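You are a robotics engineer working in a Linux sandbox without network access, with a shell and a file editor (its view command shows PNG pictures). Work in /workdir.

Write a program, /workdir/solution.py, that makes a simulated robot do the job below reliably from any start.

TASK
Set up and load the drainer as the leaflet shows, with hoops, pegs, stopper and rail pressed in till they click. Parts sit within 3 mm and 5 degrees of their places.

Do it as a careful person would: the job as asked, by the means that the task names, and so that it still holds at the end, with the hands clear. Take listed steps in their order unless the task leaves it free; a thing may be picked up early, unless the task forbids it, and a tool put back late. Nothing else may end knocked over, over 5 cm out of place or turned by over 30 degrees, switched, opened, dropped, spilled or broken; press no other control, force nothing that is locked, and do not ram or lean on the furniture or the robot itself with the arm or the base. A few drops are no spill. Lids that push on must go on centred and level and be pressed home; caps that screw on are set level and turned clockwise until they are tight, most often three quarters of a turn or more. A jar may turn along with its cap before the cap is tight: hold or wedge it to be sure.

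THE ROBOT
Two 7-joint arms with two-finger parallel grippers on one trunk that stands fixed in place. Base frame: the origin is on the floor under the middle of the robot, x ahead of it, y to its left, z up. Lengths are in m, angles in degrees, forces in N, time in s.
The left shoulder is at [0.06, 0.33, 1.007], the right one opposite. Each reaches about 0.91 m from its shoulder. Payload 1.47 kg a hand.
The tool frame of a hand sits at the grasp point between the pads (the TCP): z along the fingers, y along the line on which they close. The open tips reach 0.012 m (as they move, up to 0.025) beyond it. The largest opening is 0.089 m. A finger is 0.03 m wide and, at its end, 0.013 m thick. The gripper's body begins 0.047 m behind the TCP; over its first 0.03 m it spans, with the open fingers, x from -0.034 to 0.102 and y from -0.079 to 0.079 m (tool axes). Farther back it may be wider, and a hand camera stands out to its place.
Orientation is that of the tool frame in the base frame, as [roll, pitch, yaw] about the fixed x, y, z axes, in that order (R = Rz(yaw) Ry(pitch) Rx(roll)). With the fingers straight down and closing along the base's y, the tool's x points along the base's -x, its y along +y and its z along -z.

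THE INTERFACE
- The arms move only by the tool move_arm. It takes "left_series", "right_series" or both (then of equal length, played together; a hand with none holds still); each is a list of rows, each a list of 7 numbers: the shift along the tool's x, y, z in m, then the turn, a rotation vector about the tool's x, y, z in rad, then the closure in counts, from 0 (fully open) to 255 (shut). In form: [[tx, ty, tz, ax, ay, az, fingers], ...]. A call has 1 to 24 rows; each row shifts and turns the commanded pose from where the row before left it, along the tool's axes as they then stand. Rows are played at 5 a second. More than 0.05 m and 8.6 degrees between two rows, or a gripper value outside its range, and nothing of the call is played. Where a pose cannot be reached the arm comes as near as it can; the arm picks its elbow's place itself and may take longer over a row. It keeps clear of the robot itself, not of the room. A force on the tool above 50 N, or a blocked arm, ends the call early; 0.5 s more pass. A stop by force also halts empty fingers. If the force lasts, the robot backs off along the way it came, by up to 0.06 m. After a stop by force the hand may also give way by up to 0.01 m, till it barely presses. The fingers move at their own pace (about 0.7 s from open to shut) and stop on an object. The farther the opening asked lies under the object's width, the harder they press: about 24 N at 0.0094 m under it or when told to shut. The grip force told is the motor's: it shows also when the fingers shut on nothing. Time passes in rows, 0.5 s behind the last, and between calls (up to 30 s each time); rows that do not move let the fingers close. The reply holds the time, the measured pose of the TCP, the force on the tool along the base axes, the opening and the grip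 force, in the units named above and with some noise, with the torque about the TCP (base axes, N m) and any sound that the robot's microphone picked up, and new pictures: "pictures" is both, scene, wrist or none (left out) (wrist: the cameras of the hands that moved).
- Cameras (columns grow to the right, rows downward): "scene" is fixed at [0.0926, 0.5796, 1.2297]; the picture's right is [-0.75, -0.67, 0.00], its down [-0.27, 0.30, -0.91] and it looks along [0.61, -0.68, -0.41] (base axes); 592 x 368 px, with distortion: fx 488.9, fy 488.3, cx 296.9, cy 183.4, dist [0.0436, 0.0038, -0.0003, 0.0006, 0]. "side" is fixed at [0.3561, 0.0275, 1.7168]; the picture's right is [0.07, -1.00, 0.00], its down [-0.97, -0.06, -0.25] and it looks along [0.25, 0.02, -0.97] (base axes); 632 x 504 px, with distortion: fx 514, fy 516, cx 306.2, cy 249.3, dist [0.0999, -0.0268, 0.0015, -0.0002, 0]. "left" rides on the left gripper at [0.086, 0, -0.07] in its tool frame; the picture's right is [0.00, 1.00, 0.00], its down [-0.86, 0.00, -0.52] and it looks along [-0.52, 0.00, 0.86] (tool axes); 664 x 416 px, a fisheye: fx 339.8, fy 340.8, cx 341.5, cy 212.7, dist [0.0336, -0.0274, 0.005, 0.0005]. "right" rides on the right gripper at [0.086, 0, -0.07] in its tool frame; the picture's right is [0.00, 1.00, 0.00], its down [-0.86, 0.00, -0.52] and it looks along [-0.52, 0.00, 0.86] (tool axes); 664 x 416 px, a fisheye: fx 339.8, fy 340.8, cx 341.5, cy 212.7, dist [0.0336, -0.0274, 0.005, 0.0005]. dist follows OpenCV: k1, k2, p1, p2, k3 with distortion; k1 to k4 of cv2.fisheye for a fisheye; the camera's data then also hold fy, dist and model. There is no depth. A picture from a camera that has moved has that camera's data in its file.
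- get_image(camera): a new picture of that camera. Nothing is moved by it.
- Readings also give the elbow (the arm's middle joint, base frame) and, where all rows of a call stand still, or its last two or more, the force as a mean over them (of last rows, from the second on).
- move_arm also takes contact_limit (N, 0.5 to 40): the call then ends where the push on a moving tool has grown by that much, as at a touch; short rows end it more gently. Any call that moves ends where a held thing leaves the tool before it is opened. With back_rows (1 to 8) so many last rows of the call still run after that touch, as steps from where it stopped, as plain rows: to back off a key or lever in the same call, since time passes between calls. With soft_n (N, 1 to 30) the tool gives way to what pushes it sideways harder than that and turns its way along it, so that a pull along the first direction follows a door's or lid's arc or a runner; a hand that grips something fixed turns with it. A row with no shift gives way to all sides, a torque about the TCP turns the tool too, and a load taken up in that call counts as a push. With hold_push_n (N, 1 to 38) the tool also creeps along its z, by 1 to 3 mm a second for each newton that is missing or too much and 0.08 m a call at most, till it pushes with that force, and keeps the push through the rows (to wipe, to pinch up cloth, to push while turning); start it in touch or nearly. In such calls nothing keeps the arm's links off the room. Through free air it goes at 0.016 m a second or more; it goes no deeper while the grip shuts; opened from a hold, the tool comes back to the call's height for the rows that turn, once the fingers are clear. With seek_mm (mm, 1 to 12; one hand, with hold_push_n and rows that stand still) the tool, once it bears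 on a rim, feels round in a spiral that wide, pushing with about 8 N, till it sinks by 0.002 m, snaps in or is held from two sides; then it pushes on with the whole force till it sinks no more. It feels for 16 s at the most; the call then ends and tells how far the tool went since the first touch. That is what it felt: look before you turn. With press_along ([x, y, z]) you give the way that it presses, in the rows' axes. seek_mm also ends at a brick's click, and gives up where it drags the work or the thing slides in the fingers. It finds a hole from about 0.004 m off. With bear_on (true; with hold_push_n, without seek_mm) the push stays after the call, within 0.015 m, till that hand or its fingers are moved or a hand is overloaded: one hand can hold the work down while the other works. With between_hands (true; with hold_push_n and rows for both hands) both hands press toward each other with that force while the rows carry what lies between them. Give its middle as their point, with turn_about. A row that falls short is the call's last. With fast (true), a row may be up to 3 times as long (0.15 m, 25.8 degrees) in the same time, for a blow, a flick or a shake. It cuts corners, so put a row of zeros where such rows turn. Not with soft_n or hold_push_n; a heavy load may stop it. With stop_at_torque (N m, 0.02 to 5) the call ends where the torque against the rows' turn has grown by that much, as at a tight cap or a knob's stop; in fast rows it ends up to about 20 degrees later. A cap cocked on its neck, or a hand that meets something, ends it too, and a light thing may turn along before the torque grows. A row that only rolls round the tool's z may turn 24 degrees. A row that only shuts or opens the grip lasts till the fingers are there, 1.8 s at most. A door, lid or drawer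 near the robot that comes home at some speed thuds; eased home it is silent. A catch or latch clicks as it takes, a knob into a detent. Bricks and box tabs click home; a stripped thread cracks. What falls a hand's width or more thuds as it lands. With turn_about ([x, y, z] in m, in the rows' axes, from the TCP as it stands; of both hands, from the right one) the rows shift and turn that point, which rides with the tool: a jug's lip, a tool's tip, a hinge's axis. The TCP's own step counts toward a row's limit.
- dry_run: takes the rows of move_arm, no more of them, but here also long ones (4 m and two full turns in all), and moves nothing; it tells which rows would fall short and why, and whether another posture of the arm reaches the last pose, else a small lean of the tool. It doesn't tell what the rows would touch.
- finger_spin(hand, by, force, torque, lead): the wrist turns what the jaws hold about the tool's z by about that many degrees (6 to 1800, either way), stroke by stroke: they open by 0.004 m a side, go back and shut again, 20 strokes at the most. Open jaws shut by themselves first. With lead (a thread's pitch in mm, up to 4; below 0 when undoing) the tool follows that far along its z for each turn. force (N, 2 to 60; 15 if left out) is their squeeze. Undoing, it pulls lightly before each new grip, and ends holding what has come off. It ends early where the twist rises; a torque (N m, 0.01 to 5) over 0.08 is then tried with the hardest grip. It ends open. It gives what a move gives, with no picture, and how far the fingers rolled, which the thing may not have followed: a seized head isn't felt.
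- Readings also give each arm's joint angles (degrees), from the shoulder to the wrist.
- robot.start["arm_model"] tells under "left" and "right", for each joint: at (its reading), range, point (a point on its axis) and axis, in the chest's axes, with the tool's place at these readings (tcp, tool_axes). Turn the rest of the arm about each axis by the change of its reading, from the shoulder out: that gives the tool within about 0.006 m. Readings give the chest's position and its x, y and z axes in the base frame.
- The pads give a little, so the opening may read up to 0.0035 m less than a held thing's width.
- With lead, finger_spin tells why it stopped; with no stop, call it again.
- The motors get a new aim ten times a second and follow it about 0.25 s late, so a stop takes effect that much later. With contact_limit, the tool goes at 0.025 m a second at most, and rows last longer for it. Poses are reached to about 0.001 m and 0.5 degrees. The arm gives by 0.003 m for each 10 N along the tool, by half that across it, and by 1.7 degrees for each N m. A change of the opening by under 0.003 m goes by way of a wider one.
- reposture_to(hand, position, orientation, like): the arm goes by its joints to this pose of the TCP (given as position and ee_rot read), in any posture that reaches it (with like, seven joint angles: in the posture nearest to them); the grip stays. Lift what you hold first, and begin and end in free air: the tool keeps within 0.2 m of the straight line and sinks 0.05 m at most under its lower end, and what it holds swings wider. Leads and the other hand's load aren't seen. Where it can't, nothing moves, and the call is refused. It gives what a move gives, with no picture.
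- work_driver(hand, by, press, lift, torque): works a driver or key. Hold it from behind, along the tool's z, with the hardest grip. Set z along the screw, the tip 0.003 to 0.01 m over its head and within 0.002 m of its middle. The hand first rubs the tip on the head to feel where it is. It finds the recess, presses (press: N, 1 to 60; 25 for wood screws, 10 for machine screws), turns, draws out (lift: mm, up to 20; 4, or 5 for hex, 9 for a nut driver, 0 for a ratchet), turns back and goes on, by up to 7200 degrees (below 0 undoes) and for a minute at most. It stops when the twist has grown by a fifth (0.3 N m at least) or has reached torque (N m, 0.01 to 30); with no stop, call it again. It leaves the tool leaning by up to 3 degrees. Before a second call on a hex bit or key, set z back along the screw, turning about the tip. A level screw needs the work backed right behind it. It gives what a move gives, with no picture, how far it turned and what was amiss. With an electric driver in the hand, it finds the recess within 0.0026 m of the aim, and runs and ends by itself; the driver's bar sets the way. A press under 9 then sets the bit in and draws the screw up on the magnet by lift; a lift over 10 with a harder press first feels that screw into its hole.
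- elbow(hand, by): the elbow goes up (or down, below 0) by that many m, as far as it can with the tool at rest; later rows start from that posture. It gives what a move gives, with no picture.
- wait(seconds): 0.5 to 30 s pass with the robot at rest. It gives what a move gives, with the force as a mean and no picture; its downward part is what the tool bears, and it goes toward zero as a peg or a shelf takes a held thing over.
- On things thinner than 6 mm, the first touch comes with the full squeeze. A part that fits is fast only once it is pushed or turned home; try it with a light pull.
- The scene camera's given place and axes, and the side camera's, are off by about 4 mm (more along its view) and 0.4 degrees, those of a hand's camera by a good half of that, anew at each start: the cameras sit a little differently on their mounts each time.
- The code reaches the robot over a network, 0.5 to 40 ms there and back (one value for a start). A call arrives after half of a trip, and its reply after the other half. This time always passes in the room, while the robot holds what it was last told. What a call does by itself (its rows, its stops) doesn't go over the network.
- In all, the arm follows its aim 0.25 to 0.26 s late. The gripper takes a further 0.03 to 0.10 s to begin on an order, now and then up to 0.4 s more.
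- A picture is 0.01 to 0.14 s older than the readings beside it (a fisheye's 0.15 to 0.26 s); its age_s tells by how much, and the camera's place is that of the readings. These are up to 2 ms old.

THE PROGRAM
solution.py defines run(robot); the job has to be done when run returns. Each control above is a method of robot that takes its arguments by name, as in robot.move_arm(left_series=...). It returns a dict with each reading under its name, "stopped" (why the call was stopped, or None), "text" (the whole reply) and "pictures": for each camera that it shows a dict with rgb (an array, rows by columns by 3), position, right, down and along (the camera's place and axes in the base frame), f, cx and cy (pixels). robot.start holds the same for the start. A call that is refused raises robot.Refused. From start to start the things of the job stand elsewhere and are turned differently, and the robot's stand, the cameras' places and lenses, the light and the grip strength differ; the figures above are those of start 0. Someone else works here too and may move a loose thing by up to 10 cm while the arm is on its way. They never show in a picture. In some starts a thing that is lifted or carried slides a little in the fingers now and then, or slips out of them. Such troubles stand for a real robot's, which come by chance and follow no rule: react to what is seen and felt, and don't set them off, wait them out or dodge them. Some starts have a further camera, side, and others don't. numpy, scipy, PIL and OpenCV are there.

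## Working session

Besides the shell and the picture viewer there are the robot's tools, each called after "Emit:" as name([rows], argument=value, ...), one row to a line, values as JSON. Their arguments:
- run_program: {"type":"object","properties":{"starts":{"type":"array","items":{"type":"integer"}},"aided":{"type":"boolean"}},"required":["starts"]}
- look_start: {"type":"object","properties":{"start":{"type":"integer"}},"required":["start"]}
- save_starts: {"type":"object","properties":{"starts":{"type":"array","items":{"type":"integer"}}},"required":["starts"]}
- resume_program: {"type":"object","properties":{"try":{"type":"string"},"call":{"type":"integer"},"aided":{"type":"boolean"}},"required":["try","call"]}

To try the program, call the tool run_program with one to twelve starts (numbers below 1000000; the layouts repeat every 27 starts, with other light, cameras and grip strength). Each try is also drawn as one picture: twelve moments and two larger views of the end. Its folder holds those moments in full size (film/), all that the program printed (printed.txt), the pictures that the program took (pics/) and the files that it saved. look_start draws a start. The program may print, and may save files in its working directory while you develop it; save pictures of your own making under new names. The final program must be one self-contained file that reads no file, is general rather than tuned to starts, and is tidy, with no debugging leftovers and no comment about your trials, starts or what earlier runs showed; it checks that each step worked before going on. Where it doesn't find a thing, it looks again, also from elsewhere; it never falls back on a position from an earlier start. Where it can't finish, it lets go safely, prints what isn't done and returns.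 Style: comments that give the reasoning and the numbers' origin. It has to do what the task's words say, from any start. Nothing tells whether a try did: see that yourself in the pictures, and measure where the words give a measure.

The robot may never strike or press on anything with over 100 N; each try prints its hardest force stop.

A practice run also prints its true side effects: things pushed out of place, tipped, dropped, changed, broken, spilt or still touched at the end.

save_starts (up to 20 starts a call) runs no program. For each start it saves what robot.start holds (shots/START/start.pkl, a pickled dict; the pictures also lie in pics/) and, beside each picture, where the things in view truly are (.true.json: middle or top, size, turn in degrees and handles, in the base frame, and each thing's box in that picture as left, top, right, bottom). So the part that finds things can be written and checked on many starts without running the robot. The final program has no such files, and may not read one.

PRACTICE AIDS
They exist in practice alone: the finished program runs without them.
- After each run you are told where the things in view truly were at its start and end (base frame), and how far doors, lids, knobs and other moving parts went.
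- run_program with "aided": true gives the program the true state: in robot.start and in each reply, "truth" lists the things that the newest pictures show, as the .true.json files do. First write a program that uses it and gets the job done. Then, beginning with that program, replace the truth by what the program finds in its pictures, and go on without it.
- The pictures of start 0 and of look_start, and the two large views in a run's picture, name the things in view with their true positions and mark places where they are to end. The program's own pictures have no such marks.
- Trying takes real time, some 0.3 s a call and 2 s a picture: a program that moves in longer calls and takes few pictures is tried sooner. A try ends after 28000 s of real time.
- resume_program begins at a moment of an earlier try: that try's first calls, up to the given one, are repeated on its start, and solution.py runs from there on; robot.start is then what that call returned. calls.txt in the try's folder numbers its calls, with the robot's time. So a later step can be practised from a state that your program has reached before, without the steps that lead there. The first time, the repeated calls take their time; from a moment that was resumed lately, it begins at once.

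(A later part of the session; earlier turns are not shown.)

```bash
cd /workdir; sed -n 1,360p src/6_job.py
```

```text
# ---------------------------------------------------------------- finding things

# Where the left camera stands, the point on the table that it looks at, and
# the heading of its picture's top; mirrored for the right. The headings differ
# so that an error in a camera's mount cannot pass for a shift of the base.
SURVEY = [((0.53, 0.10, 1.05), (0.66, 0.04), -140), ((0.75, 0.04, 1.05), (0.68, 0.02), -60),
          ((0.79, 0.27, 1.04), (0.72, 0.23), 0), ((0.60, 0.38, 1.06), (0.65, 0.28), 60)]
# Tall things first: once known, they explain what they hide and what looks like the others.
PARTS = [(SAUCERS, 2), (GLASSES, 2), (RAILS, 1), (HOOPS, 3), (CUPS, 1), (PEGS, 2), (DIVIDERS, 1), (STOPPERS, 1)]
GOOD_MATCH = 0.5            # a part in its true pose gets 0.6 to 0.9; its look-alikes seldom get 0.5
SURE_MATCH = 0.8
RESTING = doubt((3, 3, 1), (1, 1, 3)), 8    # how far off a guess is for a thing that stands square
LEVEL = 0.01                # the doubt in the tilt of what lies flat on the table


class Finder(Mover):
    """Finds the things, and keeps track of them."""

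    def __init__(self, robot):
        super().__init__(robot)
        self.holders = {}       # thing -> what it has been put into

    def all_of(self, kind):
        return [thing for thing in self.things if thing.kind is kind]

    def survey(self):
        """Find the base, calibrate both cameras on it, then find the board and the parts."""
        start = [View(self.robot.start["pictures"][arm.side]["rgb"], arm, self.hands()) for arm in self.arms]
        views = []
        for shift in (0, -0.08):
            for arm, side in zip(self.arms, (1, -1)):
                for eye, target, heading in SURVEY:
                    camera = aimed(np.add(eye, (shift, 0, -shift)) * (1, side, 1),
                                   (target[0], target[1] * side, 0.75), heading * side)
                    tool = camera @ inverse(arm.mount)
                    postures, strains = arm.postures(tool)
                    self.travel(arm, tool, postures[np.argmin(strains + effort(postures, arm.joints))])
                    views += self.look(arm)
            if self.calibrate(start, views):
                break
        else:
            raise Trouble("the base and the parts board are nowhere to be seen")
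        corners = apply(self.board.pose, BOARD.corners)
        search = Search(views, corners.min(0) - 0.06, corners.max(0) + 0.06, 2 * MM)
        for kind, count in PARTS:
            self.admit(self.candidates(kind, search, kind.stances[:1], (0, -BOARD_THICKNESS), count + 6, RESTING),
                       views, count)
        for kind, count in PARTS:
            for _ in range(count - len(self.all_of(kind))):
                # Not as it is usually laid out: have a closer look where its colour and edges are likeliest.
                guesses = search.guesses(kind, kind.stances, self.board.pose[2:3, 3])
                likeliest = next(filter(self.is_free, (Thing(kind, guess) for guess in guesses)), self.board)
                self.seek(kind, likeliest.middle)

    def calibrate(self, start, views):
        """The base is large and rich in edges, so it shows how the cameras really sit."""
        search, mounts = Search(views, (0.4, -0.6), (0.95, 0.6), 5 * MM), [arm.mount for arm in self.arms]
        for guess in search.guesses(TRAY, TRAY.stances, np.arange(0.70, 0.81, 0.01))[:5]:
            base = Thing(TRAY, guess)
            fit({base: doubt(6, (LEVEL, LEVEL, 2))}, views, [], 14)
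            for window in (12, 5):
                found = fit({base: doubt(3, (LEVEL, LEVEL, 1))}, start + views, [], window, self.arms)
            if match(found) > 0.6:
                self.board = self.find_board(search, base)
                self.things, self.room = [base, self.board], [Thing(SURROUNDINGS, self.board.pose)]
                return True
            for arm, mount in zip(self.arms, mounts):
                arm.mount = mount
        return False

    def find_board(self, search, base):
        """Its holders stand in a row, so a fit may settle beside the truth: it is tried shifted along the row too."""
        def best(guesses, spread):
            boards = [Thing(PARTS_BOARD, guess) for guess in guesses]
            return max(boards, key=lambda board: match(fit({board: spread}, search.views, [base], 14)))

        guesses = search.guesses(PARTS_BOARD, [UPRIGHT], [base.pose[2, 3]])
        board = best(guesses[:3], doubt((5, 5, 0.05), (LEVEL, LEVEL, 1.5)))
        for shifts in (range(-30, 31, 10), [0]):
            board = best([board.pose @ at(x=shift * MM) for shift in shifts],
                         doubt((5, 1, 0.05), (LEVEL, LEVEL, 0.2), board.pose[:3, :3]))
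        return board

    def is_free(self, thing):
        """Whether a pose is possible: not inside the board, nor in or on the very spot of a known thing."""
        core, slab = apply(thing.pose, thing.kind.core), np.array([*BOARD_HALF, 100]) * MM
        corners = apply(inverse(self.board.pose) @ thing.pose, thing.shape.corners)
        return not (inside(corners, 5 * MM - slab, slab * (1, 1, 0) - 5 * MM).any()
                    or any(t.shape.nearest(apply(inverse(t.pose), core), MM) < -2 * MM
                           or t.kind is thing.kind and np.linalg.norm(t.middle - thing.middle) < 10 * MM
                           for t in self.things))

    def merit(self, thing, views, *stages):
        """Fit a guess, in stages of (doubt, window); tells how well edges and colour bear it out, or 0."""
        for spread, window in stages:
            edges = match(fit({thing: spread}, views, self.things, window))
        colour = tint(thing, views, self.things)
        # A saucer's only colour is a thin blue rim.
        pale = colour < (0.12 if thing.kind is SAUCERS else 0.24)
        return 0 if pale or edges < GOOD_MATCH or not self.is_free(thing) else edges * np.sqrt(colour)

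    def candidates(self, kind, search, stances, heights, count, *stages):
        """The likeliest things of a kind in a search, fitted: (merit, thing). Heights are mm above the board."""
        guesses = search.guesses(kind, stances, self.board.pose[2, 3] + np.array(heights) * MM)
        things = itertools.islice(filter(self.is_free, (Thing(kind, guess) for guess in guesses)), count)
        return [(self.merit(thing, search.views, *stages), thing) for thing in things]

    def admit(self, candidates, views, count):
        """Add up to count of the candidates to what is known, the best first; gives them."""
        added = []
        for merit, thing in sorted(candidates, key=lambda candidate: -candidate[0]):
            if merit and len(added) < count and self.merit(thing, views, (doubt(0.7, 0.7), 4)):
                added.append(thing)
                self.things.append(thing)
        return added

    def identify(self, kind, views, spot):
        """Look for a thing in the views of a spot, however it may lie or lean; gives it, or None."""
        fine, coarse = (Search(views, spot - 0.15, spot + 0.15, cell) for cell in (2 * MM, 4 * MM))
        found = self.candidates(kind, fine, kind.stances, (-BOARD_THICKNESS, 0, FLOOR), 8, RESTING, (doubt(2, 3), 6))
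        if max((merit for merit, _ in found), default=0) < 0.62:
            found += self.candidates(kind, coarse, kind.askew(), (-10, 2, 14, 30), 30, (doubt(6, 8), 18), (doubt(2, 3), 8))
        return (self.admit(found, views, 1) or [None])[0]

    def look_round(self, spot, count=3):
        """Pictures of a spot on the table from different sides, by the hands that are free."""
        points = spot + lattice((-0.07, 0, 0.07), (-0.07, 0, 0.07), (0,))
        points[:, 2] = self.board.pose[2, 3] + 0.03
        views = []
        for _ in range(count):
            choices = {arm: self.vantage(arm, points, None, unlike(views, spot)) for arm in self.arms if not arm.load}
            arm = min(choices, key=lambda a: choices[a][0])
            if np.isfinite(choices[arm][0]):
                self.travel(arm, *choices[arm][1:])
                views += self.look(arm)
        return views

    def seek(self, kind, *likely):
        """Look for a thing: at the likely spots, then all along the board. Gives it, or None."""
        spots = apply(self.board.pose, lattice((0.27, 0, -0.27), (0.06, -0.08), (0,)))
        for spot in [*likely, *sorted(spots, key=lambda spot: sum(np.linalg.norm(spot - near) for near in likely))]:
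            thing = self.identify(kind, self.look_round(spot), spot)
            if thing:
                return thing
        return None

    def put(self, thing, place):
        """Give a thing a new pose; what it holds goes along."""
        for part in [part for part, holder in self.holders.items() if holder is thing]:
            self.put(part, place @ inverse(thing.pose) @ part.pose)
        thing.pose = place

    def confirm(self, thing, views, guesses):
        """Refit a thing from each guess (pose, doubt, window); tells whether the views bear one out.

        The likeliest guess comes first. A bolder one can always be bent to fit
        a little better, so it has to win by a clear margin: two readings at least.
        """
        first, best, needed = thing.pose, None, 0
        for thing.pose, spread, window in guesses:
            expected = length(traces([thing], views, self.things))
            found = fit({thing: spread}, views, self.things, window)
            score = match(found) + 0.2 * tint(thing, views, self.things)
            if length(found) > 0.6 * expected and score > needed:
                needed = score + max(0.04, 2 / length(found))
                best = thing.pose if match(found) > GOOD_MATCH else best
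                if match(found) > SURE_MATCH:
                    break
        thing.pose = first
        if best is not None:
            self.put(thing, best)
        return best is not None

    def still_there(self, thing, views):
        """Whether a thing rests about where it is thought to."""
        if thing.kind is TRAY:
            spreads = doubt((1.5, 1.5, 0.1), (LEVEL, LEVEL, 1)), doubt((6, 6, 0.1), (LEVEL, LEVEL, 4))
        else:
            spreads = doubt((1, 1, 0.4), (0.5, 0.5, 1.5)), doubt((5, 5, 1.5), (3, 3, 6))
        known = thing.pose
        guesses = [(known, spreads[0], 8), (known, spreads[1], 24)]
        if thing in self.shaken:        # unclicked, it can lean by 7 degrees in its socket
            plumb = pose(spin(swing(known[:3, 2], EZ)) @ known[:3, :3], known[:3, 3])
            guesses += [(plumb @ about(EY, lean), doubt(1, 2), 12) for lean in (-7, 0, 7)]
        there = self.confirm(thing, views, guesses)
        if there and thing.kind is TRAY:
            # The survey places the base to 0.2 mm, 250 readings to 0.6 mm and 0.25 degrees. A change within
            # three times that is mostly their error, but a press can shove it a little: a share is taken over.
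            readings, (distance, angle) = length(traces([thing], views, self.things)), apart(known, thing.pose)
            if max(distance / (1.8 * MM), angle / 0.7) < np.sqrt(250 / readings):
                self.put(thing, between(known, thing.pose, readings / (readings + 500)))
        return there

    def find_again(self, thing, *likely):
        """Look for a thing that is not where it should be."""
        parts = [part for part in self.holders if part is not thing and self.root(part) is thing]
        self.things = [t for t in self.things if t is not thing and t not in parts]
        self.holders.pop(thing, None)
        found = self.seek(thing.kind, thing.middle, *likely)
        if found:
            self.put(thing, found.pose)
            self.things[self.things.index(found)] = thing
            self.things += parts

    def root(self, thing):
        return self.root(self.holders[thing]) if thing in self.holders else thing

    def audit(self, views, but):
        """Make sure that no loose thing in full view has been moved by someone else."""
        for thing in list(self.things):
            if thing in (but, self.board) or thing in self.holders:
                continue
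            found = traces([thing], views, self.things)
            if length(found) > 10 and match(found) < 0.25 and not self.still_there(thing, views):
                self.find_again(thing)
                raise Trouble(f"the {thing.kind.name} was not where it had been")


# ---------------------------------------------------------------- the job

SEATED = 4 * MM     # nearer its seat than this, a part is in; on a rim it is 8 mm or more above


class Step:
    """One part to be put in its place.

    place is its pose in the frame of its holder, whose axes serve for the rest.
    entry lists the offsets (mm) by which it gets there: at the first it is
    measured, well clear of everything, and from the last it goes straight down.
    within (mm) is how closely it must be aimed along x and y. Once it is in,
    it settles by sag and can lie off by play (mm along, degrees about the axes).
    It enters turned by slant and is let go `drop` mm above its seat.
    """

    def __init__(self, kind, holder, place, entry, within, play=(0.4, 0.4), sag=np.eye(4), slant=np.eye(4), drop=0):
        self.kind, self.holder, self.place, self.clicks = kind, holder, place, kind in CLICKING
        self.entry, self.within, self.play, self.sag = np.array(entry) * MM, np.array(within) * MM, play, sag
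        self.slant, self.drop, self.part, self.failures = slant, drop * MM, None, 0


def on_floor(spot):
    return at(*np.array([*spot, FLOOR]) * MM)


def socket(kind, spot, depth):
    return Step(kind, TRAY, on_floor(spot), [(0, 0, depth + 16), (0, 0, depth + 3)], (0.6, 0.6))


def tipped(forward, degrees):
    """A standing saucer with its lower edge so many mm, and its top so many degrees, toward its hollow side."""
    return at(57 * MM, 0, (14 + forward) * MM) @ about(EY, degrees) @ at(-57 * MM, 0, -14 * MM)


def leaflet():
    """The leaflet's steps 2 to 9; step 1 is the base as it stands."""
    return ([socket(HOOPS, slot, 12) for slot in HOOP_SLOTS]
            + [socket(PEGS, spot, 12) for spot in PEG_SOCKETS]
            + [socket(STOPPERS, DRAIN, 8), socket(RAILS, RAIL_SLOT, 12)]
            # The hook has 1.5 mm of play either way, and half a newton sideways on the top bar unclicks the
            # rail. So the cup comes down well off the bars and moves over last, with its 13 mm lip just above.
            # Let go, it swings about its hook till it rests on the lower bar.
            + [Step(CUPS, RAILS, at(-21.5 * MM, 0, 27 * MM), [(-12, 0, 36), (-2.5, 0, 29), (-2.5, 0, 17), (0, 0, 16)],
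                    (0.35, 0.8), ((0.6, 2, 0.4), (0.2, 0.6, 0.4)), at(z=0.085) @ about(EY, -1.5) @ at(z=-0.085)),
               # The divider's foot meets the cup's mouth 81 mm, and its ribs 76 mm, above its seat.
               Step(DIVIDERS, CUPS, at(-5.5 * MM, 0, 4 * MM), [(0, 0, 100), (0, 0, 85), (0, 0, 80)],
                    (0.6, 0.3), ((1, 0.6, 0.7), (0.6, 1, 1)), drop=66)]
            # A saucer stands on the two ledges and leans back on a hoop. Upright, it passes the hoops with 2 mm
            # to spare, and a graze unclicks them. Tipped forward, it has the next hoop's top in its hollow
            # and 4 mm to spare. So the one farther from the pegs goes first.
            + [Step(SAUCERS, TRAY, at((x - 7.3) * MM, 0, 81.4 * MM) @ about(EY, 90), [(0, 0, 82), (0, 0, 68)],
                    (0.7, 1), ((1, 0.4, 0.3), (0.3, 1.5, 1.5)), tipped(0.5, -2.3), tipped(-2.5, 10)) for x in (-95, -65)]
            + [Step(GLASSES, TRAY, on_floor(spot), [(0, 0, 75), (0, 0, 18)], (0.7, 0.7), ((1.5, 1.5, 0.3), 0.3))
               for spot in PEG_SOCKETS])


class Job(Finder):
    """Carries out the leaflet."""

    def __init__(self, robot):
        super().__init__(robot)
        self.steps = leaflet()

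    def holder_of(self, step):
        holders = self.all_of(step.holder) or [self.seek(step.holder)]
        if not holders[0]:
            raise Trouble(f"the {step.holder.name} is nowhere to be seen")
        return holders[0]

    def goal_of(self, step):
        """The pose that the part is aimed at, and the holder's axes."""
        place = self.holder_of(step).pose
        return place @ step.place, place[:3, :3]

    def ends_of(self, step):
        """The poses in which the part may be let go, and the offset from them at which it is measured."""
        goal, axes = self.goal_of(step)
        return shifted(goal @ step.slant, step.drop * EZ) @ step.kind.twins, axes @ step.entry[0] - step.drop * EZ

    def fetch(self, thing, grip):
        """Look at the thing once more from close by, then grip it."""
        arm, planned = grip.arm, thing.pose
        self.travel(arm, hover_over(thing.pose @ inverse(grip.hold)), grip.posture)
        arm.jaws(grip.width + grip.spare)
        views = self.look(arm)
        if not self.still_there(thing, views):
            arm.jaws(1)
            self.find_again(thing)
            raise Trouble(f"the {thing.kind.name} was not where it had been")
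        self.audit(views, thing)
        tool = thing.pose @ inverse(grip.hold)
        if thing.misfit(planned)[0] > 4 * MM or thing.misfit(planned)[1] > 6:
            raise Trouble(f"the {thing.kind.name} has shifted")
        touched = (arm.feel(tool @ at(z=-BACK_OFF)) or arm.feel(tool @ at(z=-4 * MM))
                   or arm.steady(tool, np.eye(3) / (0.8 * MM, 0.8 * MM, 1.2 * MM)))
        if grip.depth < 2.5 * MM and not touched:   # no more than the error in height: the tips feel for the board
            arm.feel(tool @ at(z=2 * MM))
        if touched and apart(arm.pose, tool)[0] > 2.5 * MM:
            self.blocked.append(tool)
            self.leave(arm)
            raise Trouble(f"the hand met something on its way to the {thing.kind.name}")
        arm.jaws(0)
        # The pads give, so the opening may read up to 3.5 mm under the part's width.
        if not max(grip.width - 4 * MM, 1.2 * MM) < arm.width < grip.width + 3 * MM:
            arm.jaws(grip.width + grip.spare)
            self.leave(arm)
            raise Trouble(f"the fingers did not close well on the {thing.kind.name}")
        self.holders.pop(thing, None)
        arm.take(thing, shifted(grip.hold, (inverse(arm.pose) @ tool)[:3, 3] * (1, 0, 1)))   # the pads centre it along y
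        # Holders are up to 8 mm deep and fit closely, so the thing is eased out.
        arm.move(line(arm.aim, shifted(arm.aim, 12 * MM * EZ), 4.1 * MM))

    def leave(self, arm):
        back = arm.pose @ at(z=-BACK_OFF)
        arm.move(np.concatenate([line(arm.pose, back, 9 * MM), line(back, shifted(back, RISE * EZ), 0.025)]))

    def watch(self, arm, line_of_sight, weight):
        """Bring the other arm to where its camera sees what this one holds, if it can along the given line."""
        thing, observer = arm.load, self.other(arm)
        points = thing.shape.points[::len(thing.shape.points) // 60]
        points = apply(thing.pose, points[points[:, 2] < 0.045] if thing.kind is DIVIDERS else points)
        cost, tool, posture = self.vantage(observer, points, thing, lambda rays: weight * (1 - np.abs(rays @ line_of_sight)))
        if np.isfinite(cost) and apart(observer.pose, tool)[0] > MM:
            self.travel(observer, tool, posture)

    def show(self, arm, closely=False):
        """Pictures of what an arm holds, by both cameras.

        A slide or a turn between the pads shows best from along the line on which they close.
        The twist of a thin plate shows only from a little to either side of its edge.
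        """
        if not closely:
            self.watch(arm, arm.pose[:3, 1], 4)
            return self.look(*self.arms)
        views = []
        for turn, arms in ((-20, [self.other(arm)]), (20, self.arms)):
            self.watch(arm, (arm.load.pose @ about(EZ, turn))[:3, 0], 20)
            views += self.look(*arms)
        return views
```

```bash
cd /workdir; sed -n 361,720p src/6_job.py
```

```text
    def find_in_hand(self, arm, views):
        """Find out how the held thing sits; tells whether it could be made out.

        It can slide and turn between the pads, but they centre and square it
        better than a camera can see. A saucer's wall and the divider's head have some play.
        """
        thing, axes = arm.load, arm.pose[:3, :3]
        pads = arm.pose @ at(z=0.015)
        lever, (play, twist) = thing.middle - pads[:3, 3], {SAUCERS: (0.7, 0.7), DIVIDERS: (0.3, 1.2)}.get(thing.kind, (0.01, 0.01))
        near, far = (doubt((shift, play, shift), (twist * turn, turn, twist * turn), axes, lever)
                     for shift, turn in ((0.8, 1.0), (3, 4)))
        downhill = axes[2, 1] * axes[:, 1] - EZ
        slid = [shifted(pads @ about(EY, turn) @ inverse(pads) @ thing.pose, drop * MM * downhill)
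                for drop, turn in ((0, 0), (7, 0), (0, 9), (0, -9), (14, 0), (4, 20), (4, -20))]
        seen = (self.confirm(thing, views, [(thing.pose, near, 8)] + [(place, far, 18) for place in slid])
                or self.confirm(thing, views, [(thing.pose, doubt(3, 4, axes, lever), 18)]))
        if seen:
            fit({thing: near}, views, self.things, 6)
        arm.hold = inverse(arm.pose) @ thing.pose
        return seen or length(traces([thing], views, self.things)) < 25     # the pads hide too much to tell

    def find_base(self, views):
        base = self.holder_of(self.steps[0])
        if not self.still_there(base, views):
            self.find_again(base)
            raise Trouble("the base is not where it had been")

    def locate(self, step, views):
        """Refit a part that has been put in; tells whether it sits within the task's 3 mm and 5 degrees."""
        thing, (goal, axes) = step.part, self.goal_of(step)
        there = thing.twin_of(goal)
        # Its seat leaves it little play, and that steadies the fit. A rail that is unclicked leans.
        seated = [(there @ step.sag, doubt(*step.play, axes), 8)]
        if step.kind is RAILS:
            seated += [(there @ about(EY, lean), doubt(0.5, 1.2), 8) for lean in (-7.5, 7.5, -4, 4)]
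        seen = (self.confirm(thing, views, seated)
                or self.confirm(thing, views, [(thing.pose, doubt(3, 3), 16), (there, doubt(6, 6), 24)]))
        distance, angle = thing.misfit(goal)
        good = seen and distance < 3 * MM and angle < (2.5 if step.clicks else 5)
        if good and step.clicks:        # then it sits exactly on its seat
            self.put(thing, goal)
        return good

    def check(self, step, views):
        """Make sure that a part sits in its place; a doubt is settled by two more pictures."""
        thing = step.part
        if self.locate(step, views):
            return
        views = views + self.look_round(thing.middle, 2)
        if self.locate(step, views):
            return
        there = self.still_there(thing, views)
        if step.clicks:
            self.fast.discard(thing)
            self.shaken.add(thing)
        if not (there and step.kind is RAILS):
            step.part = None
        if not there:
            self.find_again(thing)
        raise Trouble(f"the {thing.kind.name} does not sit in its place")

    def review(self):
        """Look at the drainer from three sides and check the rail and the load, for one part may nudge another."""
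        views = self.look_round(self.holder_of(self.steps[0]).middle)
        self.find_base(views)
        for step in self.steps:
            if step.part and (step.kind is RAILS or not step.clicks):
                self.check(step, views)

    def check_holders(self, step, views):
        """Make sure of the base, and of the parts that are to carry this one."""
        if step.holder is TRAY:
            return self.find_base(views)
        below = next(other for other in self.steps if other.kind is step.holder)
        self.check_holders(below, views)
        self.check(below, views)

    def height_left(self, arm, step):
        return arm.load.pose[2, 3] - self.goal_of(step)[0][2, 3]

    def aim(self, arm, step, aside):
        """Bring the held thing to the end of its entry, aside of it the way it fits tightest; tells whether it is there."""
        goal, axes = self.goal_of(step)
        final = shifted(arm.load.twin_of(goal @ step.slant) @ inverse(arm.hold), aside * axes[:, np.argmin(step.within)])
        stations = shifted(final, step.entry[1:] @ axes.T)
        return not (any(arm.feel(shifted(station, 2 * MM * EZ)) for station in stations)
                    or arm.steady(stations[-1], axes / (*step.within, 1.2 * MM)))

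    def land(self, arm, step):
        """Let the held thing down till it bears; tells whether it got in."""
        # Short rows where it enters and where it lands, for the arm stops 0.25 s late.
        top = step.entry[-1, 2] / MM
        heights = top - np.r_[np.arange(1, 13, 0.9), np.arange(15, 120, 3.5)]
        heights = np.r_[heights[heights > 5], np.arange(3.6, -6.1, -1.2)]
        arm.play(shifted(arm.aim, (heights[:, None] - top) * MM * EZ), contact_limit=2.5 if step.clicks else 2)
        if step.clicks and self.height_left(arm, step) > SEATED:
            # It stands on the socket's rim. A harder push than this would turn it between the pads.
            arm.command(np.zeros((5, 6)), hold_push_n=4, seek_mm=3, press_along=(-arm.pose[2, :3]).tolist())
        return self.height_left(arm, step) < SEATED and (not step.clicks or self.press(arm))

    def sink(self, arm, step, height, force):
        """Let the held thing down to a height above its seat; gives the height that it has then.

        Every row scatters the tool anew, so near the rail they are as few as can be.
        """
        way = (height - self.height_left(arm, step)) * self.goal_of(step)[1][:, 2]
        arm.play(line(arm.aim, shifted(arm.aim, way), 0.03), contact_limit=force)
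        return self.height_left(arm, step)

    def hang(self, arm, step):
        """Let the cup down to a millimetre above the bar: to bear on it would pry at the rail."""
        height = self.sink(arm, step, 0.9 * MM, 3)
        if 1.6 * MM < height < SEATED:
            height = self.sink(arm, step, 1.0 * MM, 3)
        return height < SEATED

    def slide_in(self, arm, step):
        """Set the divider 10 mm into its groove, which takes it from there: a hand that guided it on would pry too."""
        return self.sink(arm, step, step.drop, 2) < 72 * MM

    def tilt_in(self, arm, step):
        """Let the saucer down between the hoops, and right it just above the ledges."""
        upright = arm.load.twin_of(self.goal_of(step)[0] @ tipped(0.5, 2)) @ inverse(arm.hold)
        if self.sink(arm, step, 12 * MM, 3) < 16 * MM and not arm.feel(shifted(upright, 3 * MM * EZ)):
            arm.play(line(arm.aim, shifted(upright, -6 * MM * EZ), 1.2 * MM), contact_limit=2)
        return self.height_left(arm, step) < SEATED

    def press(self, arm):
        """Press the held part home; tells whether it clicked. It takes 8 to 10 N, and slips at 20."""
        for force in (13, 18):
            if arm.load not in self.fast:
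                arm.play(line(arm.aim, shifted(arm.aim, -0.028 * EZ), 2.5 * MM), contact_limit=force)
        return arm.load in self.fast

    def click_again(self, arm, step, tool):
        """Grip a part that stands unclicked in its socket, press it and let go, till it stays clicked.

        A part that is held under strain pops loose as the fingers open.
        """
        for _ in range(8):
            if step.part in self.fast:
                break
            arm.feel(tool)
            arm.steady(tool, np.eye(3) / (0.5 * MM, 0.5 * MM, 2 * MM))
            arm.jaws(0)
            arm.take(step.part, inverse(arm.pose) @ step.part.twin_of(self.goal_of(step)[0]))
            self.press(arm)
            arm.let_go(arm.width + SPARE_TO_LEAVE)

    def reseat(self, step):
        """Click the rail home again, whatever hangs on it, by the top of a post.

        The fingers keep 3 mm from the cup, and open wide enough for a post that leans by 16 mm.
        """
        def grips():
            return np.array([self.goal_of(step)[0] @ twin @ at(0, 55 * MM, 108 * MM + tip_reach(5 * MM)) @ about(EZ, turn) @ DOWN
                             for twin in RAILS.twins for turn in (90, -90)])

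        choices = [(strain, arm, k, posture) for arm in self.arms for k, grip in enumerate(grips())
                   for posture, strain in zip(*arm.postures(hover_over(grip)))]
        _, arm, k, posture = min(choices, key=lambda choice: choice[0])
        self.travel(arm, hover_over(grips()[k]), posture)
        arm.jaws(0.05)
        self.find_base(self.look(arm))
        self.click_again(arm, step, grips()[k])
        self.leave(arm)
        if step.part in self.shaken:
            step.part = None
            raise Trouble("the rail will not click where it stands")
        self.put(step.part, self.goal_of(step)[0])
        self.review()

    def set_down(self, arm, step):
        """Set the held thing down in the place over which it is, and check it."""
        lower = {CUPS: self.hang, DIVIDERS: self.slide_in, SAUCERS: self.tilt_in}.get(step.kind, self.land)
        for aside in (0,) if step.clicks else (0, 0.7, -0.7, 0, 1.3, -1.3):    # a socket is felt for anyway
            views = self.show(arm, step.kind is DIVIDERS)
            if not self.find_in_hand(arm, views):
                raise Trouble(f"the {step.kind.name} cannot be made out in the hand")
            self.check_holders(step, views)
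            above, unclicked = arm.pose, self.shaken - {arm.load}
            if self.aim(arm, step, aside * MM) and self.shaken - {arm.load} == unclicked and lower(arm, step):
                break
            arm.move(line(arm.aim, shifted(arm.aim, (above - arm.aim)[2, 3] * EZ), 0.03))
            arm.move(line(arm.aim, above, 0.01))
            if self.shaken - {arm.load} != unclicked:
                raise Trouble(f"the {step.kind.name} has unclicked a part")
        else:
            raise Trouble(f"the {step.kind.name} will not go into its place")
        step.part, self.holders[arm.load] = arm.load, self.holder_of(step)
        seated = shifted(arm.pose, (arm.load.twin_of(self.goal_of(step)[0]) - arm.load.pose)[:3, 3] * (1, 1, 0))
        arm.let_go(arm.width + SPARE_TO_LEAVE)
        if step.clicks:
            self.click_again(arm, step, seated)
        self.leave(arm)
        views = self.look(*self.arms)
        if self.shaken - unclicked:
            raise Trouble("a part has come unclicked")
        self.check_holders(step, views)
        self.check(step, views)

    def free_places(self, thing, count):
        """Poses in which a thing can rest on the board with the most room round it. A saucer needs its rack."""
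        if thing.kind is SAUCERS:
            racks = self.board.pose @ pose(place=lattice(SAUCER_RACKS, (60,), (0,)) * MM) @ SAUCERS.stances[0]
            return np.array([rack @ twin for rack in racks for twin in SAUCERS.twins if not any(
                t is not thing and np.linalg.norm(t.middle - apply(rack, SAUCER.middle)) < 0.03 for t in self.things)])
        spots = self.board.pose @ pose(place=lattice(np.arange(-0.26, 0.27, 0.02), np.arange(-0.08, 0.03, 0.02), (0,)))
        points = np.vstack([apply(t.pose, t.shape.points) for t in self.things if t is not thing])
        points = points[points[:, 2] > self.board.pose[2, 3] + 3 * MM]
        room = np.array([np.linalg.norm(points[:, :2] - spot[:2, 3], axis=1).min() for spot in spots])
        places = []
        for _ in range(count):
            spot = spots[np.argmax(room)]
            room[apart(spots, spot)[0] < 0.08] = 0
            stances = thing.kind.stances[:1 if thing.kind in (CUPS, GLASSES) else 2]
            places += [spot @ about(EZ, heading) @ stance for stance in stances for heading in range(0, 360, 30)]
        places, others = np.array(places), [t for t in self.obstacles(thing)]
        return places[gaps(thing.shape, shifted(places, 5 * MM * EZ), others, 4 * MM) >= 4 * MM]

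    def pick_up(self, step):
        """Take the part for a step in a grip that will do for its place; gives the arm, if it holds it."""
        loose = [t for t in self.all_of(step.kind) if all(t is not s.part for s in self.steps)] or [self.seek(step.kind)]
        if not loose[0]:
            raise Trouble(f"no {step.kind.name} is to be seen")
        loose = [t for t in loose if t.misfit(self.goal_of(step)[0])[0] < 0.02] or loose    # one that is there goes first
        plans = {thing: self.plan(thing, *self.ends_of(step)) for thing in loose}
        plans = {thing: grip for thing, grip in plans.items() if grip}
        if not plans:
            return self.turn_round(loose[0], step)
        thing = min(plans, key=lambda t: plans[t].cost)
        self.fetch(thing, plans[thing])
        return plans[thing].arm

    def in_the_way(self, step):
        """What later steps have put on or against the place of this one, in their order."""
        later = dict.fromkeys(s.kind for s in self.steps[self.steps.index(step):] if not (s.clicks or s.kind is step.kind))
        pile = [Thing(step.kind, self.goal_of(step)[0])]
        for thing in [t for kind in later for t in self.all_of(kind) if t in self.holders]:
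            if gaps(thing.shape, thing.pose[None], pile, 0.012)[0] < 0.012:
                pile.append(thing)
        return pile[1:]

    def take_away(self, thing):
        """Take a loaded part off the drainer again. An unclicked part leans under it, so both are found anew."""
        views = self.look_round(thing.middle, 2)
        for part in [*self.shaken, *(t for t in self.all_of(CUPS) if t in self.holders), thing]:
            self.still_there(part, views)
        self.move_aside(thing, self.free_places(thing, 3))

    def do(self, step):
        """One try at a step."""
        arm, pile = next((arm for arm in self.arms if arm.load), None), self.in_the_way(step)
        if arm and (pile or step.part or arm.load.kind is not step.kind):
            self.lay_down(arm, self.free_places(arm.load, 3))
        elif step.part:
            self.reseat(step)
        elif pile:
            self.take_away(pile[-1])
        elif arm := arm or self.pick_up(step):
            self.carry(arm, *self.ends_of(step))
            self.set_down(arm, step)

    def turn_round(self, thing, step):
        """No single grip serves both ends: lay the thing down so that one does."""
        places, lies, extra = self.free_places(thing, 2), thing.pose, []
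        for thing.pose in places:
            onward = self.plan(thing, *self.ends_of(step))
            extra.append(onward.cost if onward else np.inf)
        thing.pose, extra = lies, np.array(extra)
        good = extra < extra.min(initial=np.inf) + 2
        self.move_aside(thing, places[good], extra[good])

    def move_aside(self, thing, places, extra=0.0):
        grip = len(places) and self.plan(thing, places, self.lift_for(thing), extra)
        if not grip:
            raise Trouble(f"no grip on the {thing.kind.name} is within reach")
        self.fetch(thing, grip)
        self.lay_down(grip.arm, places)

    def lift_for(self, thing):
        """How far above the board a carry ends; a saucer must clear its 65 mm rack."""
        return (0.085 if thing.kind is SAUCERS else 0.025) * EZ

    def lay_down(self, arm, places):
        """Put the held thing on the board, in the easiest of the places."""
        thing, lift = arm.load, self.lift_for(arm.load)
        place = self.carry(arm, places, lift)
        self.find_in_hand(arm, self.show(arm))
        final = thing.twin_of(place) @ inverse(arm.hold)
        arm.steady(shifted(final, lift - 0.012 * EZ), np.eye(3) / (0.6 * MM, 0.6 * MM, 2 * MM))
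        arm.feel(shifted(final, 6 * MM * EZ)) or arm.play(line(arm.aim, shifted(final, -0.01 * EZ), 1.5 * MM), contact_limit=2.5)
        arm.let_go(arm.width + SPARE_TO_LEAVE)
        self.leave(arm)

    def recover(self, patience):
        """Find what a hand has lost, and lay down what it has held through more troubles than patience."""
        for arm in self.arms:
            thing = arm.load
            if thing and arm.has_lost_it():
                arm.load = None
                arm.play(line(arm.aim, shifted(arm.aim, 0.05 * EZ)))
                self.find_again(thing, arm.taken_from)
            elif thing and arm.troubles > patience:
                self.lay_down(arm, self.free_places(thing, 3))

    def next_step(self):
        """The first step whose part is not, or no longer, in its place. Only the rail is clicked again where it stands."""
        for step in self.steps:
            if step.part not in self.holders or step.part in self.shaken and step.kind is not RAILS:
                step.part = None
        return next((step for step in self.steps if not step.part or step.part in self.shaken), None)

    def work(self):
        self.survey()
        for _ in range(6 * len(self.steps)):
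            step = self.next_step()
            if step and step.failures > 7:
                return
            try:
                self.recover(1)
                if not step:
                    return self.review()
                self.do(step)
            except Trouble as trouble:
                print(f"{step.kind.name if step else 'review'}: {trouble}")
                if step:
                    step.failures += 1
                for arm in self.arms:
                    arm.troubles += 1

    def finish(self):
        self.recover(-1)
        for arm in self.arms:
            self.park(arm)


def run(robot):
    job = Job(robot)
    for stage in (job.work, job.finish):
        try:
            stage()
        except Trouble as trouble:
            print(trouble)
    undone = [step.kind.name for step in job.steps if not step.part]
    print("Not done: " + ", ".join(undone) if undone else "The drainer is set up and loaded.")
```

```bash
cd /workdir; cat sim.py; cat dbg.py; cat mk.py; cat lg.sh
```

```text
"""Kinematic stand-in for the robot: checks that plans exist and how long they take."""
from dev import *
import json
np.set_printoptions(precision=2,suppress=True,linewidth=200)
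def layout(s):
    T=[]
    for f in glob.glob(f'/workdir/shots/{s}/pics/*.true.json'):
        d=json.load(open(f)); T+=d if isinstance(d,list) else d['things']
    S=true_things(T)
    if not any(t.kind is PARTS_BOARD for t in S):
        y=[t for t in S if t.kind is RAILS][0].c[1]+0.185; b=Thing(PARTS_BOARD,at(0.656,y,0.752)@about(EZ,-90)); S.append(b)
    b=[t for t in S if t.kind is PARTS_BOARD][0]; b.pose=at(*b.pose[:2,3],0.752)@about(EZ,-90)
    return S
class Fake:
    class Refused(Exception): pass
    def __init__(s,n):
        s.start=pickle.load(open(f'/workdir/shots/{n}/start.pkl','rb')); s.k={h:Arm(s,h,lambda r:0) for h in('left','right')}; s.t=0; s.rep=0; s.job=None; s.worst=1
        for a in s.k.values(): a.pose=a.forward(a.joints)[0]
    def reply(s,stop=None,text=''):
        r=dict(stopped=stop,text=text,pictures=s.start['pictures'])
        for h,a in s.k.items():
            r[h+'_position']=a.pose[:3,3]; r[h+'_ee_rot']=Rotation.from_matrix(a.pose[:3,:3]).as_euler('xyz',degrees=True); r[h+'_joint angles']=np.degrees(a.joints); r[h+'_gripper_width']=a.width
        return r
    def move_arm(s,pictures=None,contact_limit=None,**kw):
        text=''; stop=None
        for h,a in s.k.items():
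            rows=kw.get(h+'_series')
            if rows is None: continue
            assert len(rows)<=24
            for r in rows:
                assert np.linalg.norm(r[:3])<=0.05 and np.degrees(np.linalg.norm(r[3:6]))<=8.6,r
                if contact_limit==13: text='heard: snap'; break
                if contact_limit in(2.5,2) and s.left(h)<0.0005: stop='touch'; break
                a.pose=a.pose@pose(spin(r[3:6]),r[:3]); a.joints,ok=a.solve(a.pose,a.joints,5); s.t+=0.2
                if not ok or (a.joints<a.limits[:,0]).any() or (a.joints>a.limits[:,1]).any(): print('   !! short',h,np.degrees(a.joints).round(),a.pose[:3,3],a.pose[:3,2],[f.name for f in __import__('traceback').extract_stack()][3:-2])
                s.z=getattr(s,'z',0)+r[2]
                A=s.job.arms[h=='right']
                if A.load: A.load.pose=a.pose@A.hold
                s.worst=min(s.worst,a.distance_to(s.k['left' if h=='right' else 'right'],a.joints))
            a.width=s.w if r[6]==255 else 0.0888-0.000349*r[6]
        s.t+=0.5
        return s.reply(stop,text)
    def left(s,h): A=s.job.arms[h=="right"]; return s.job.height_left(A,s.job.cur) if "lay_down" not in [f.name for f in __import__("traceback").extract_stack()] else apply(A.load.pose,A.load.shape.corners)[:,2].min()-0.752
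    def reposture_to(s,hand,position,orientation,like):
        a=s.k[hand]; a.pose=pose(Rotation.from_euler('xyz',orientation,degrees=True).as_matrix(),position); a.joints,ok=a.solve(a.pose,np.radians(like),20); s.t+=5; s.rep+=1
        if not ok or np.isinf(a.strain(a.joints)): print('   !! reposture',np.degrees(a.joints),ok)
        return s.reply()
class SJ(Job):
    def calibrate(s,a,b):
        s.things=layout(s.n); s.board=s.all_of(PARTS_BOARD)[0]; s.room=[Thing(SURROUNDINGS,s.board.pose)]; return True
    def candidates(s,*a): return []
    def confirm(s,*a): return True
    def audit(s,*a): pass
    def aim(s,arm,step,aside): s.cur=step; s.told(arm); return Job.aim(s,arm,step,aside)
    def fetch(s,thing,grip):
        s.robot.w=grip.width; Job.fetch(s,thing,grip); a=grip.arm
        s.note='%s %s cost %.1f w%.0f+%.0f tool z%s x%s q%s'%(thing.kind.name,a.side,grip.cost,grip.width*1e3,grip.spare*1e3,a.pose[:3,2],a.pose[:3,0],np.degrees(a.joints).round().astype(int))
    def find_in_hand(s,*a): return True
    def told(s,arm):
        lookers=s.arms; o=s.other(arm); ray=(o.pose@o.mount)[:3,3]-arm.load.middle
        if V: print('  ',s.note,'-> z',arm.pose[:3,2],'x',arm.pose[:3,0],np.degrees(arm.joints).round().astype(int),'obs',len(lookers),ray,'%.2f'%abs(unit(ray)@arm.pose[:3,1]),'t%.0f'%s.robot.t,'rep',s.robot.rep)
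        s.costs.append(s.note.split()[0][:3]+s.note.split()[1][0].upper()+s.note.split()[3]+('' if len(lookers)==2 else '!'))
    def check(s,step,views): step.part.pose=s.holder_of(step).pose@step.place
if __name__=='__main__':
    V=len(sys.argv)==2
    for n in map(int,sys.argv[1:]):
        t0=time.time(); r=Fake(n); j=SJ(r); r.job=j; j.n=n; j.costs=[]
        try: j.work(); j.finish()
        except Trouble as e: print('TROUBLE',e)
        print(n,'done',sum(bool(s.part) for s in j.steps),'t %.0f rep %d cpu %.0f arms %.3f'%(r.t,r.rep,time.time()-t0,r.worst),*j.costs,flush=True)


# ======== development harness (not part of the final program)
import pickle, time, traceback, os
np.set_printoptions(precision=2, suppress=True, linewidth=220)
LOG = open('log.txt', 'w', buffering=1)
def log(*a): print(*a, file=LOG)
KINDS = {k.name: k for k in (TRAY, PARTS_BOARD, SURROUNDINGS, HOOPS, PEGS, STOPPERS, RAILS, CUPS, DIVIDERS, SAUCERS, GLASSES)}
TRUE = {'drainer base': 'base', 'saucer hoop': 'hoop', 'orange peg': 'peg', 'black drain stopper': 'stopper', 'steel rail': 'rail',
        'hooked cutlery cup': 'cup', 'cup divider': 'divider', 'saucer': 'saucer', 'amber tea glass': 'glass'}
class Enough(Exception): pass
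class Spy:
    def __init__(s, robot):
        s.r, s.start, s.Refused, s.n, s.t, s.truth, s.last = robot, robot.start, robot.Refused, 0, 0, None, None
    def __getattr__(s, name):
        def call(**kw):
            s.n += 1
            if s.t > LIMIT: raise Enough()
            try: r = getattr(s.r, name)(**kw)
            except s.Refused as e:
                log('  #%d %s REFUSED %s' % (s.n, name, e)); raise
            s.t = r.get('time_s', s.t); s.last = r
            if r.get('pictures'): s.truth = r.get('truth')
            h = kw.get('hand') or ('left' if 'left_series' in kw else 'right')
            opt = {k: (np.round(v, 2).tolist()) for k, v in kw.items() if k in ('contact_limit', 'hold_push_n', 'seek_mm', 'soft_n')}
            e = ''
            if name == 'move_arm' and not r['stopped']:
                rows = np.array(kw[h + '_series']); A = functools.reduce(np.matmul, pose(spin(rows[:, 3:6]), rows[:, :3]), JOB[0].arms[h == 'right'].aim)
                e = 'e%s' % ((r[h + '_position'] - A[:3, 3]) * 1e3).round(1)
            stop = r['stopped'] or ''
            if 'changed by as much' in stop: stop = 'TOUCH' + stop.split()[3]
            log('  #%d t%.0f %s n%d %s p%s %s F%s w%.1f %s %s' % (s.n, s.t, h[0] + ('' if name == 'move_arm' else ' ' + name), len(kw.get(h + '_series', ())), ' '.join(k[0] + str(v) for k, v in opt.items()), (np.array(r[h + '_position']) * 1e3).round(1), e,
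                np.array(r[h + '_contact_force']).round().astype(int), r[h + '_gripper_width'] * 1e3, stop[:110], ' '.join(l for l in r['text'].splitlines() if l.startswith(('heard', 'note', 'seek')))))
            return r
        return call
def err(job, thing):
    T = [t for t in (job.robot.truth or []) if TRUE.get(t['name']) == thing.kind.name]
    if not T: return ''
    t = min(T, key=lambda t: np.linalg.norm(thing.middle - t['centre']))
    return 'err%s tilt %.1f/%s' % (((thing.middle - t['centre']) * 1e3).round(1), angle_between(thing.pose[:3, 2], EZ), t.get('tilt', 0))
def state(job):
    ix = lambda t: job.things.index(t) if t in job.things else None
    return dict(n=job.robot.n, things=[(t.kind.name, t.pose) for t in job.things], room=[t.pose for t in job.room],
                holders=[(ix(a), ix(b)) for a, b in job.holders.items()], parts=[ix(s.part) for s in job.steps], fast=[ix(t) for t in job.fast], shaken=[ix(t) for t in job.shaken],
                arms=[dict(mount=a.mount, closure=a.closure, load=ix(a.load), hold=a.hold, gripped=getattr(a, 'gripped', 0), pose=a.pose, aim=a.aim, joints=a.joints, width=a.width) for a in job.arms])
def restore(job, S):
    job.things = [Thing(KINDS[k], p) for k, p in S['things']]; job.room = [Thing(SURROUNDINGS, p) for p in S['room']]
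    get = lambda i: None if i is None else job.things[i]
    job.board = (job.all_of(PARTS_BOARD) or [None])[0]; job.holders = {get(a): get(b) for a, b in S['holders'] if a is not None and b is not None}
    for s, i in zip(job.steps, S['parts']): s.part = get(i)
    job.fast = {get(i) for i in S.get('fast', [i for i in S['parts'] if i is not None and get(i).kind in CLICKING])}; job.shaken = {get(i) for i in S.get('shaken', [])}
    for a, d in zip(job.arms, S['arms']): a.__dict__.update(d); a.load = get(d['load'])
def wrap(cls, name, before=None, after=None):
    old = getattr(cls, name)
    def new(s, *a, **k):
        if before: before(s, *a)
        t0 = time.process_time(); r = old(s, *a, **k)
        if after: after(s, r, time.process_time() - t0, *a)
        return r
    setattr(cls, name, new)
def _look(job, views, dt, *arms):
    pickle.dump(dict(state=state(job), truth=job.robot.truth, views=[(v.arm.side, cv2.imencode('.png', job.robot.last['pictures'][v.arm.side]['rgb'])[1]) for v in views]),
                open('look%03d.pkl' % job.robot.n, 'wb'))
wrap(Mover, 'look', after=_look)
def _conf(job, r, dt, thing, views, guesses):
    if views and job.robot.n > 0 and thing in job.things:
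        F = traces([thing], views, job.things)
        log('      %s %s match %.2f tint %.2f n%s moved %s %.1fdeg %s cpu %.1f' % ('fit' if r else 'NOFIT', thing.kind.name, match(F), tint(thing, views, job.things), [round(f.weight.sum()) for f in F], ((thing.middle - apply(guesses[0][0], thing.shape.middle)) * 1e3).round(1), apart(guesses[0][0], thing.pose)[1], err(job, thing), dt))
wrap(Finder, 'confirm', after=_conf)
_fit = fit
def fit(doubts, views, scene, window=10, arms=()):
    first = {t: t.middle for t in doubts}; R = {t: t.pose for t in doubts}; found = _fit(doubts, views, scene, window, arms)
    if arms:
        for t in doubts: log('      fit %s w%d match %.2f n%s moved %s %.1fdeg %s' % (t.kind.name, window, match(found), [round(f.weight.sum()) for f in found], ((t.middle - first[t]) * 1e3).round(1), apart(R[t], t.pose)[1], err(JOB[0], t)))
    return found
VERBOSE, JOB = [True], [None]
def quiet(*a): VERBOSE[0] = False
def loud(job, r, dt, *a):
    VERBOSE[0] = True
    if isinstance(r, list):
        for t in r: log('   found', t.kind.name, (t.middle * 1e3).round(1), err(job, t), 'cpu %.1f' % dt)
        if not r: log('   no', a[0].name, 'cpu %.1f' % dt)
def _admit(job, r, dt, cands, views, count):
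    log('   admit', cands[0][1].kind.name if cands else '', np.sort([m for m, t in cands])[::-1][:5], *['%s %s' % ((t.middle * 1e3).round(1), err(job, t)) for t in r])
wrap(Finder, 'admit', after=_admit)
def _do(job, step):
    pickle.dump(state(job), open('state%03d.pkl' % job.robot.n, 'wb')); log('== step', job.steps.index(step), step.kind.name, 'call', job.robot.n, 't%.0f' % job.robot.t)
wrap(Job, 'do', _do)
wrap(Job, 'fetch', lambda job, thing, g: log('   fetch %s %s cost %.1f w%.0f+%.0f z%s x%s' % (thing.kind.name, g.arm.side, g.cost, g.width * 1e3, g.spare * 1e3, (thing.pose @ inverse(g.hold))[:3, 2], (thing.pose @ inverse(g.hold))[:3, 0])))
def _off(job, arm, step):
    goal, axes = job.goal_of(step); return ((arm.load.pose - arm.load.twin_of(goal))[:3, 3] @ axes * 1e3).round(1)
for _n in ('aim', 'land', 'sink'): wrap(Job, _n, after=lambda job, r, dt, arm, step, *a, _n=_n: log('   ' + _n, step.kind.name, r if _n != 'sink' else '', _off(job, arm, step)))
def _loc(job, r, dt, step, views):
    d, a = step.part.misfit(job.goal_of(step)[0]); log('   locate', step.kind.name, r, '%.1f mm %.1f deg' % (d * 1e3, a))
wrap(Job, 'locate', after=_loc)
wrap(Job, 'review', lambda job: log('== review'))
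wrap(Job, 'watch', after=lambda job, r, dt, arm, *a: log('   watch', (job.other(arm).pose @ job.other(arm).mount)[:3, 3] - arm.load.middle, 'cpu %.1f' % dt))
wrap(Mover, 'suspects', after=lambda job, r, dt: log('   suspects', [(t.kind.name, (t.middle * 1e3).round()) for t in r]))
wrap(Mover, 'plan', after=lambda job, r, dt, t, *a: dt > 4 and log('   plan', t.kind.name, r and round(r.cost, 1), 'cpu %.0f' % dt))
wrap(Job, 'press', after=lambda job, r, dt, *a: log('   press', r))
_print = print
def print(*a, **k):
    _print(*a, **k)
    if 'file' not in k: _print('>>', *a, file=LOG)
_run = run
_init = Job.__init__
def _new_init(job, robot):
    JOB[0] = job
    if RESUME:
        now = robot.start; robot.start = pickle.load(open(RESUME[0] + '/start.pkl', 'rb')); _init(job, robot)
        S = pickle.load(open(RESUME[0] + '/state%03d.pkl' % RESUME[1], 'rb')); restore(job, S); robot.n = S['n']
        for a, d in zip(job.arms, S['arms']): a.read(now); a.aim = d.get('aim', a.pose)
        job.survey = lambda: None
    else: _init(job, robot)
    only = ONLY
    if PER: only = PER[min(PER, key=lambda k: np.abs(np.array(k) - robot.start['left_position']).sum())]
    if only: job.steps[:] = [job.steps[i] for i in only]
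    pickle.dump(robot.start, open('start.pkl', 'wb'))
Job.__init__ = _new_init
def run(robot):
    try: _run(Spy(robot))
    except Enough: log('ENOUGH')
    except Exception:
        log(traceback.format_exc()); raise
    log('cpu %.0f' % time.process_time())
import sys,glob,os
src=''.join(open(f).read() for f in sorted(glob.glob('/workdir/src/[0-9]_*.py')))
if len(sys.argv)>1 and sys.argv[1]=='final': pass
else:
    src+=open('/workdir/dbg.py').read()
    src+='\nONLY=[%s]'%os.environ.get('ONLY','')
    import pickle
    per={tuple(pickle.load(open('/workdir/shots/%s/start.pkl'%p.split(':')[0],'rb'))['left_position']):eval('[%s]'%p.split(':')[1]) for p in os.environ.get('PER','').split()}
    src+='\nPER=%r'%per
    src+='\nLIMIT=%s'%os.environ.get('LIMIT','1500')
    src+='\nRESUME=%r\n'%((('/workdir/runs/'+sys.argv[1],int(sys.argv[2])) if len(sys.argv)>2 else None),)
    if os.environ.get('EXP'): src+=open('/workdir/'+os.environ['EXP']).read()
compile(src,'s','exec'); open('/workdir/solution.py','w').write(src)
for d in runs/$1_start*; do echo "--- $d"; grep -h "${2:-pop\|^##\|^>>\|suspects\|sink div\|sink cup\|Error\|locate.*False}" $d/log.txt | sed 's/array//g; s/  */ /g' | cut -c1-${3:-170}; done
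```

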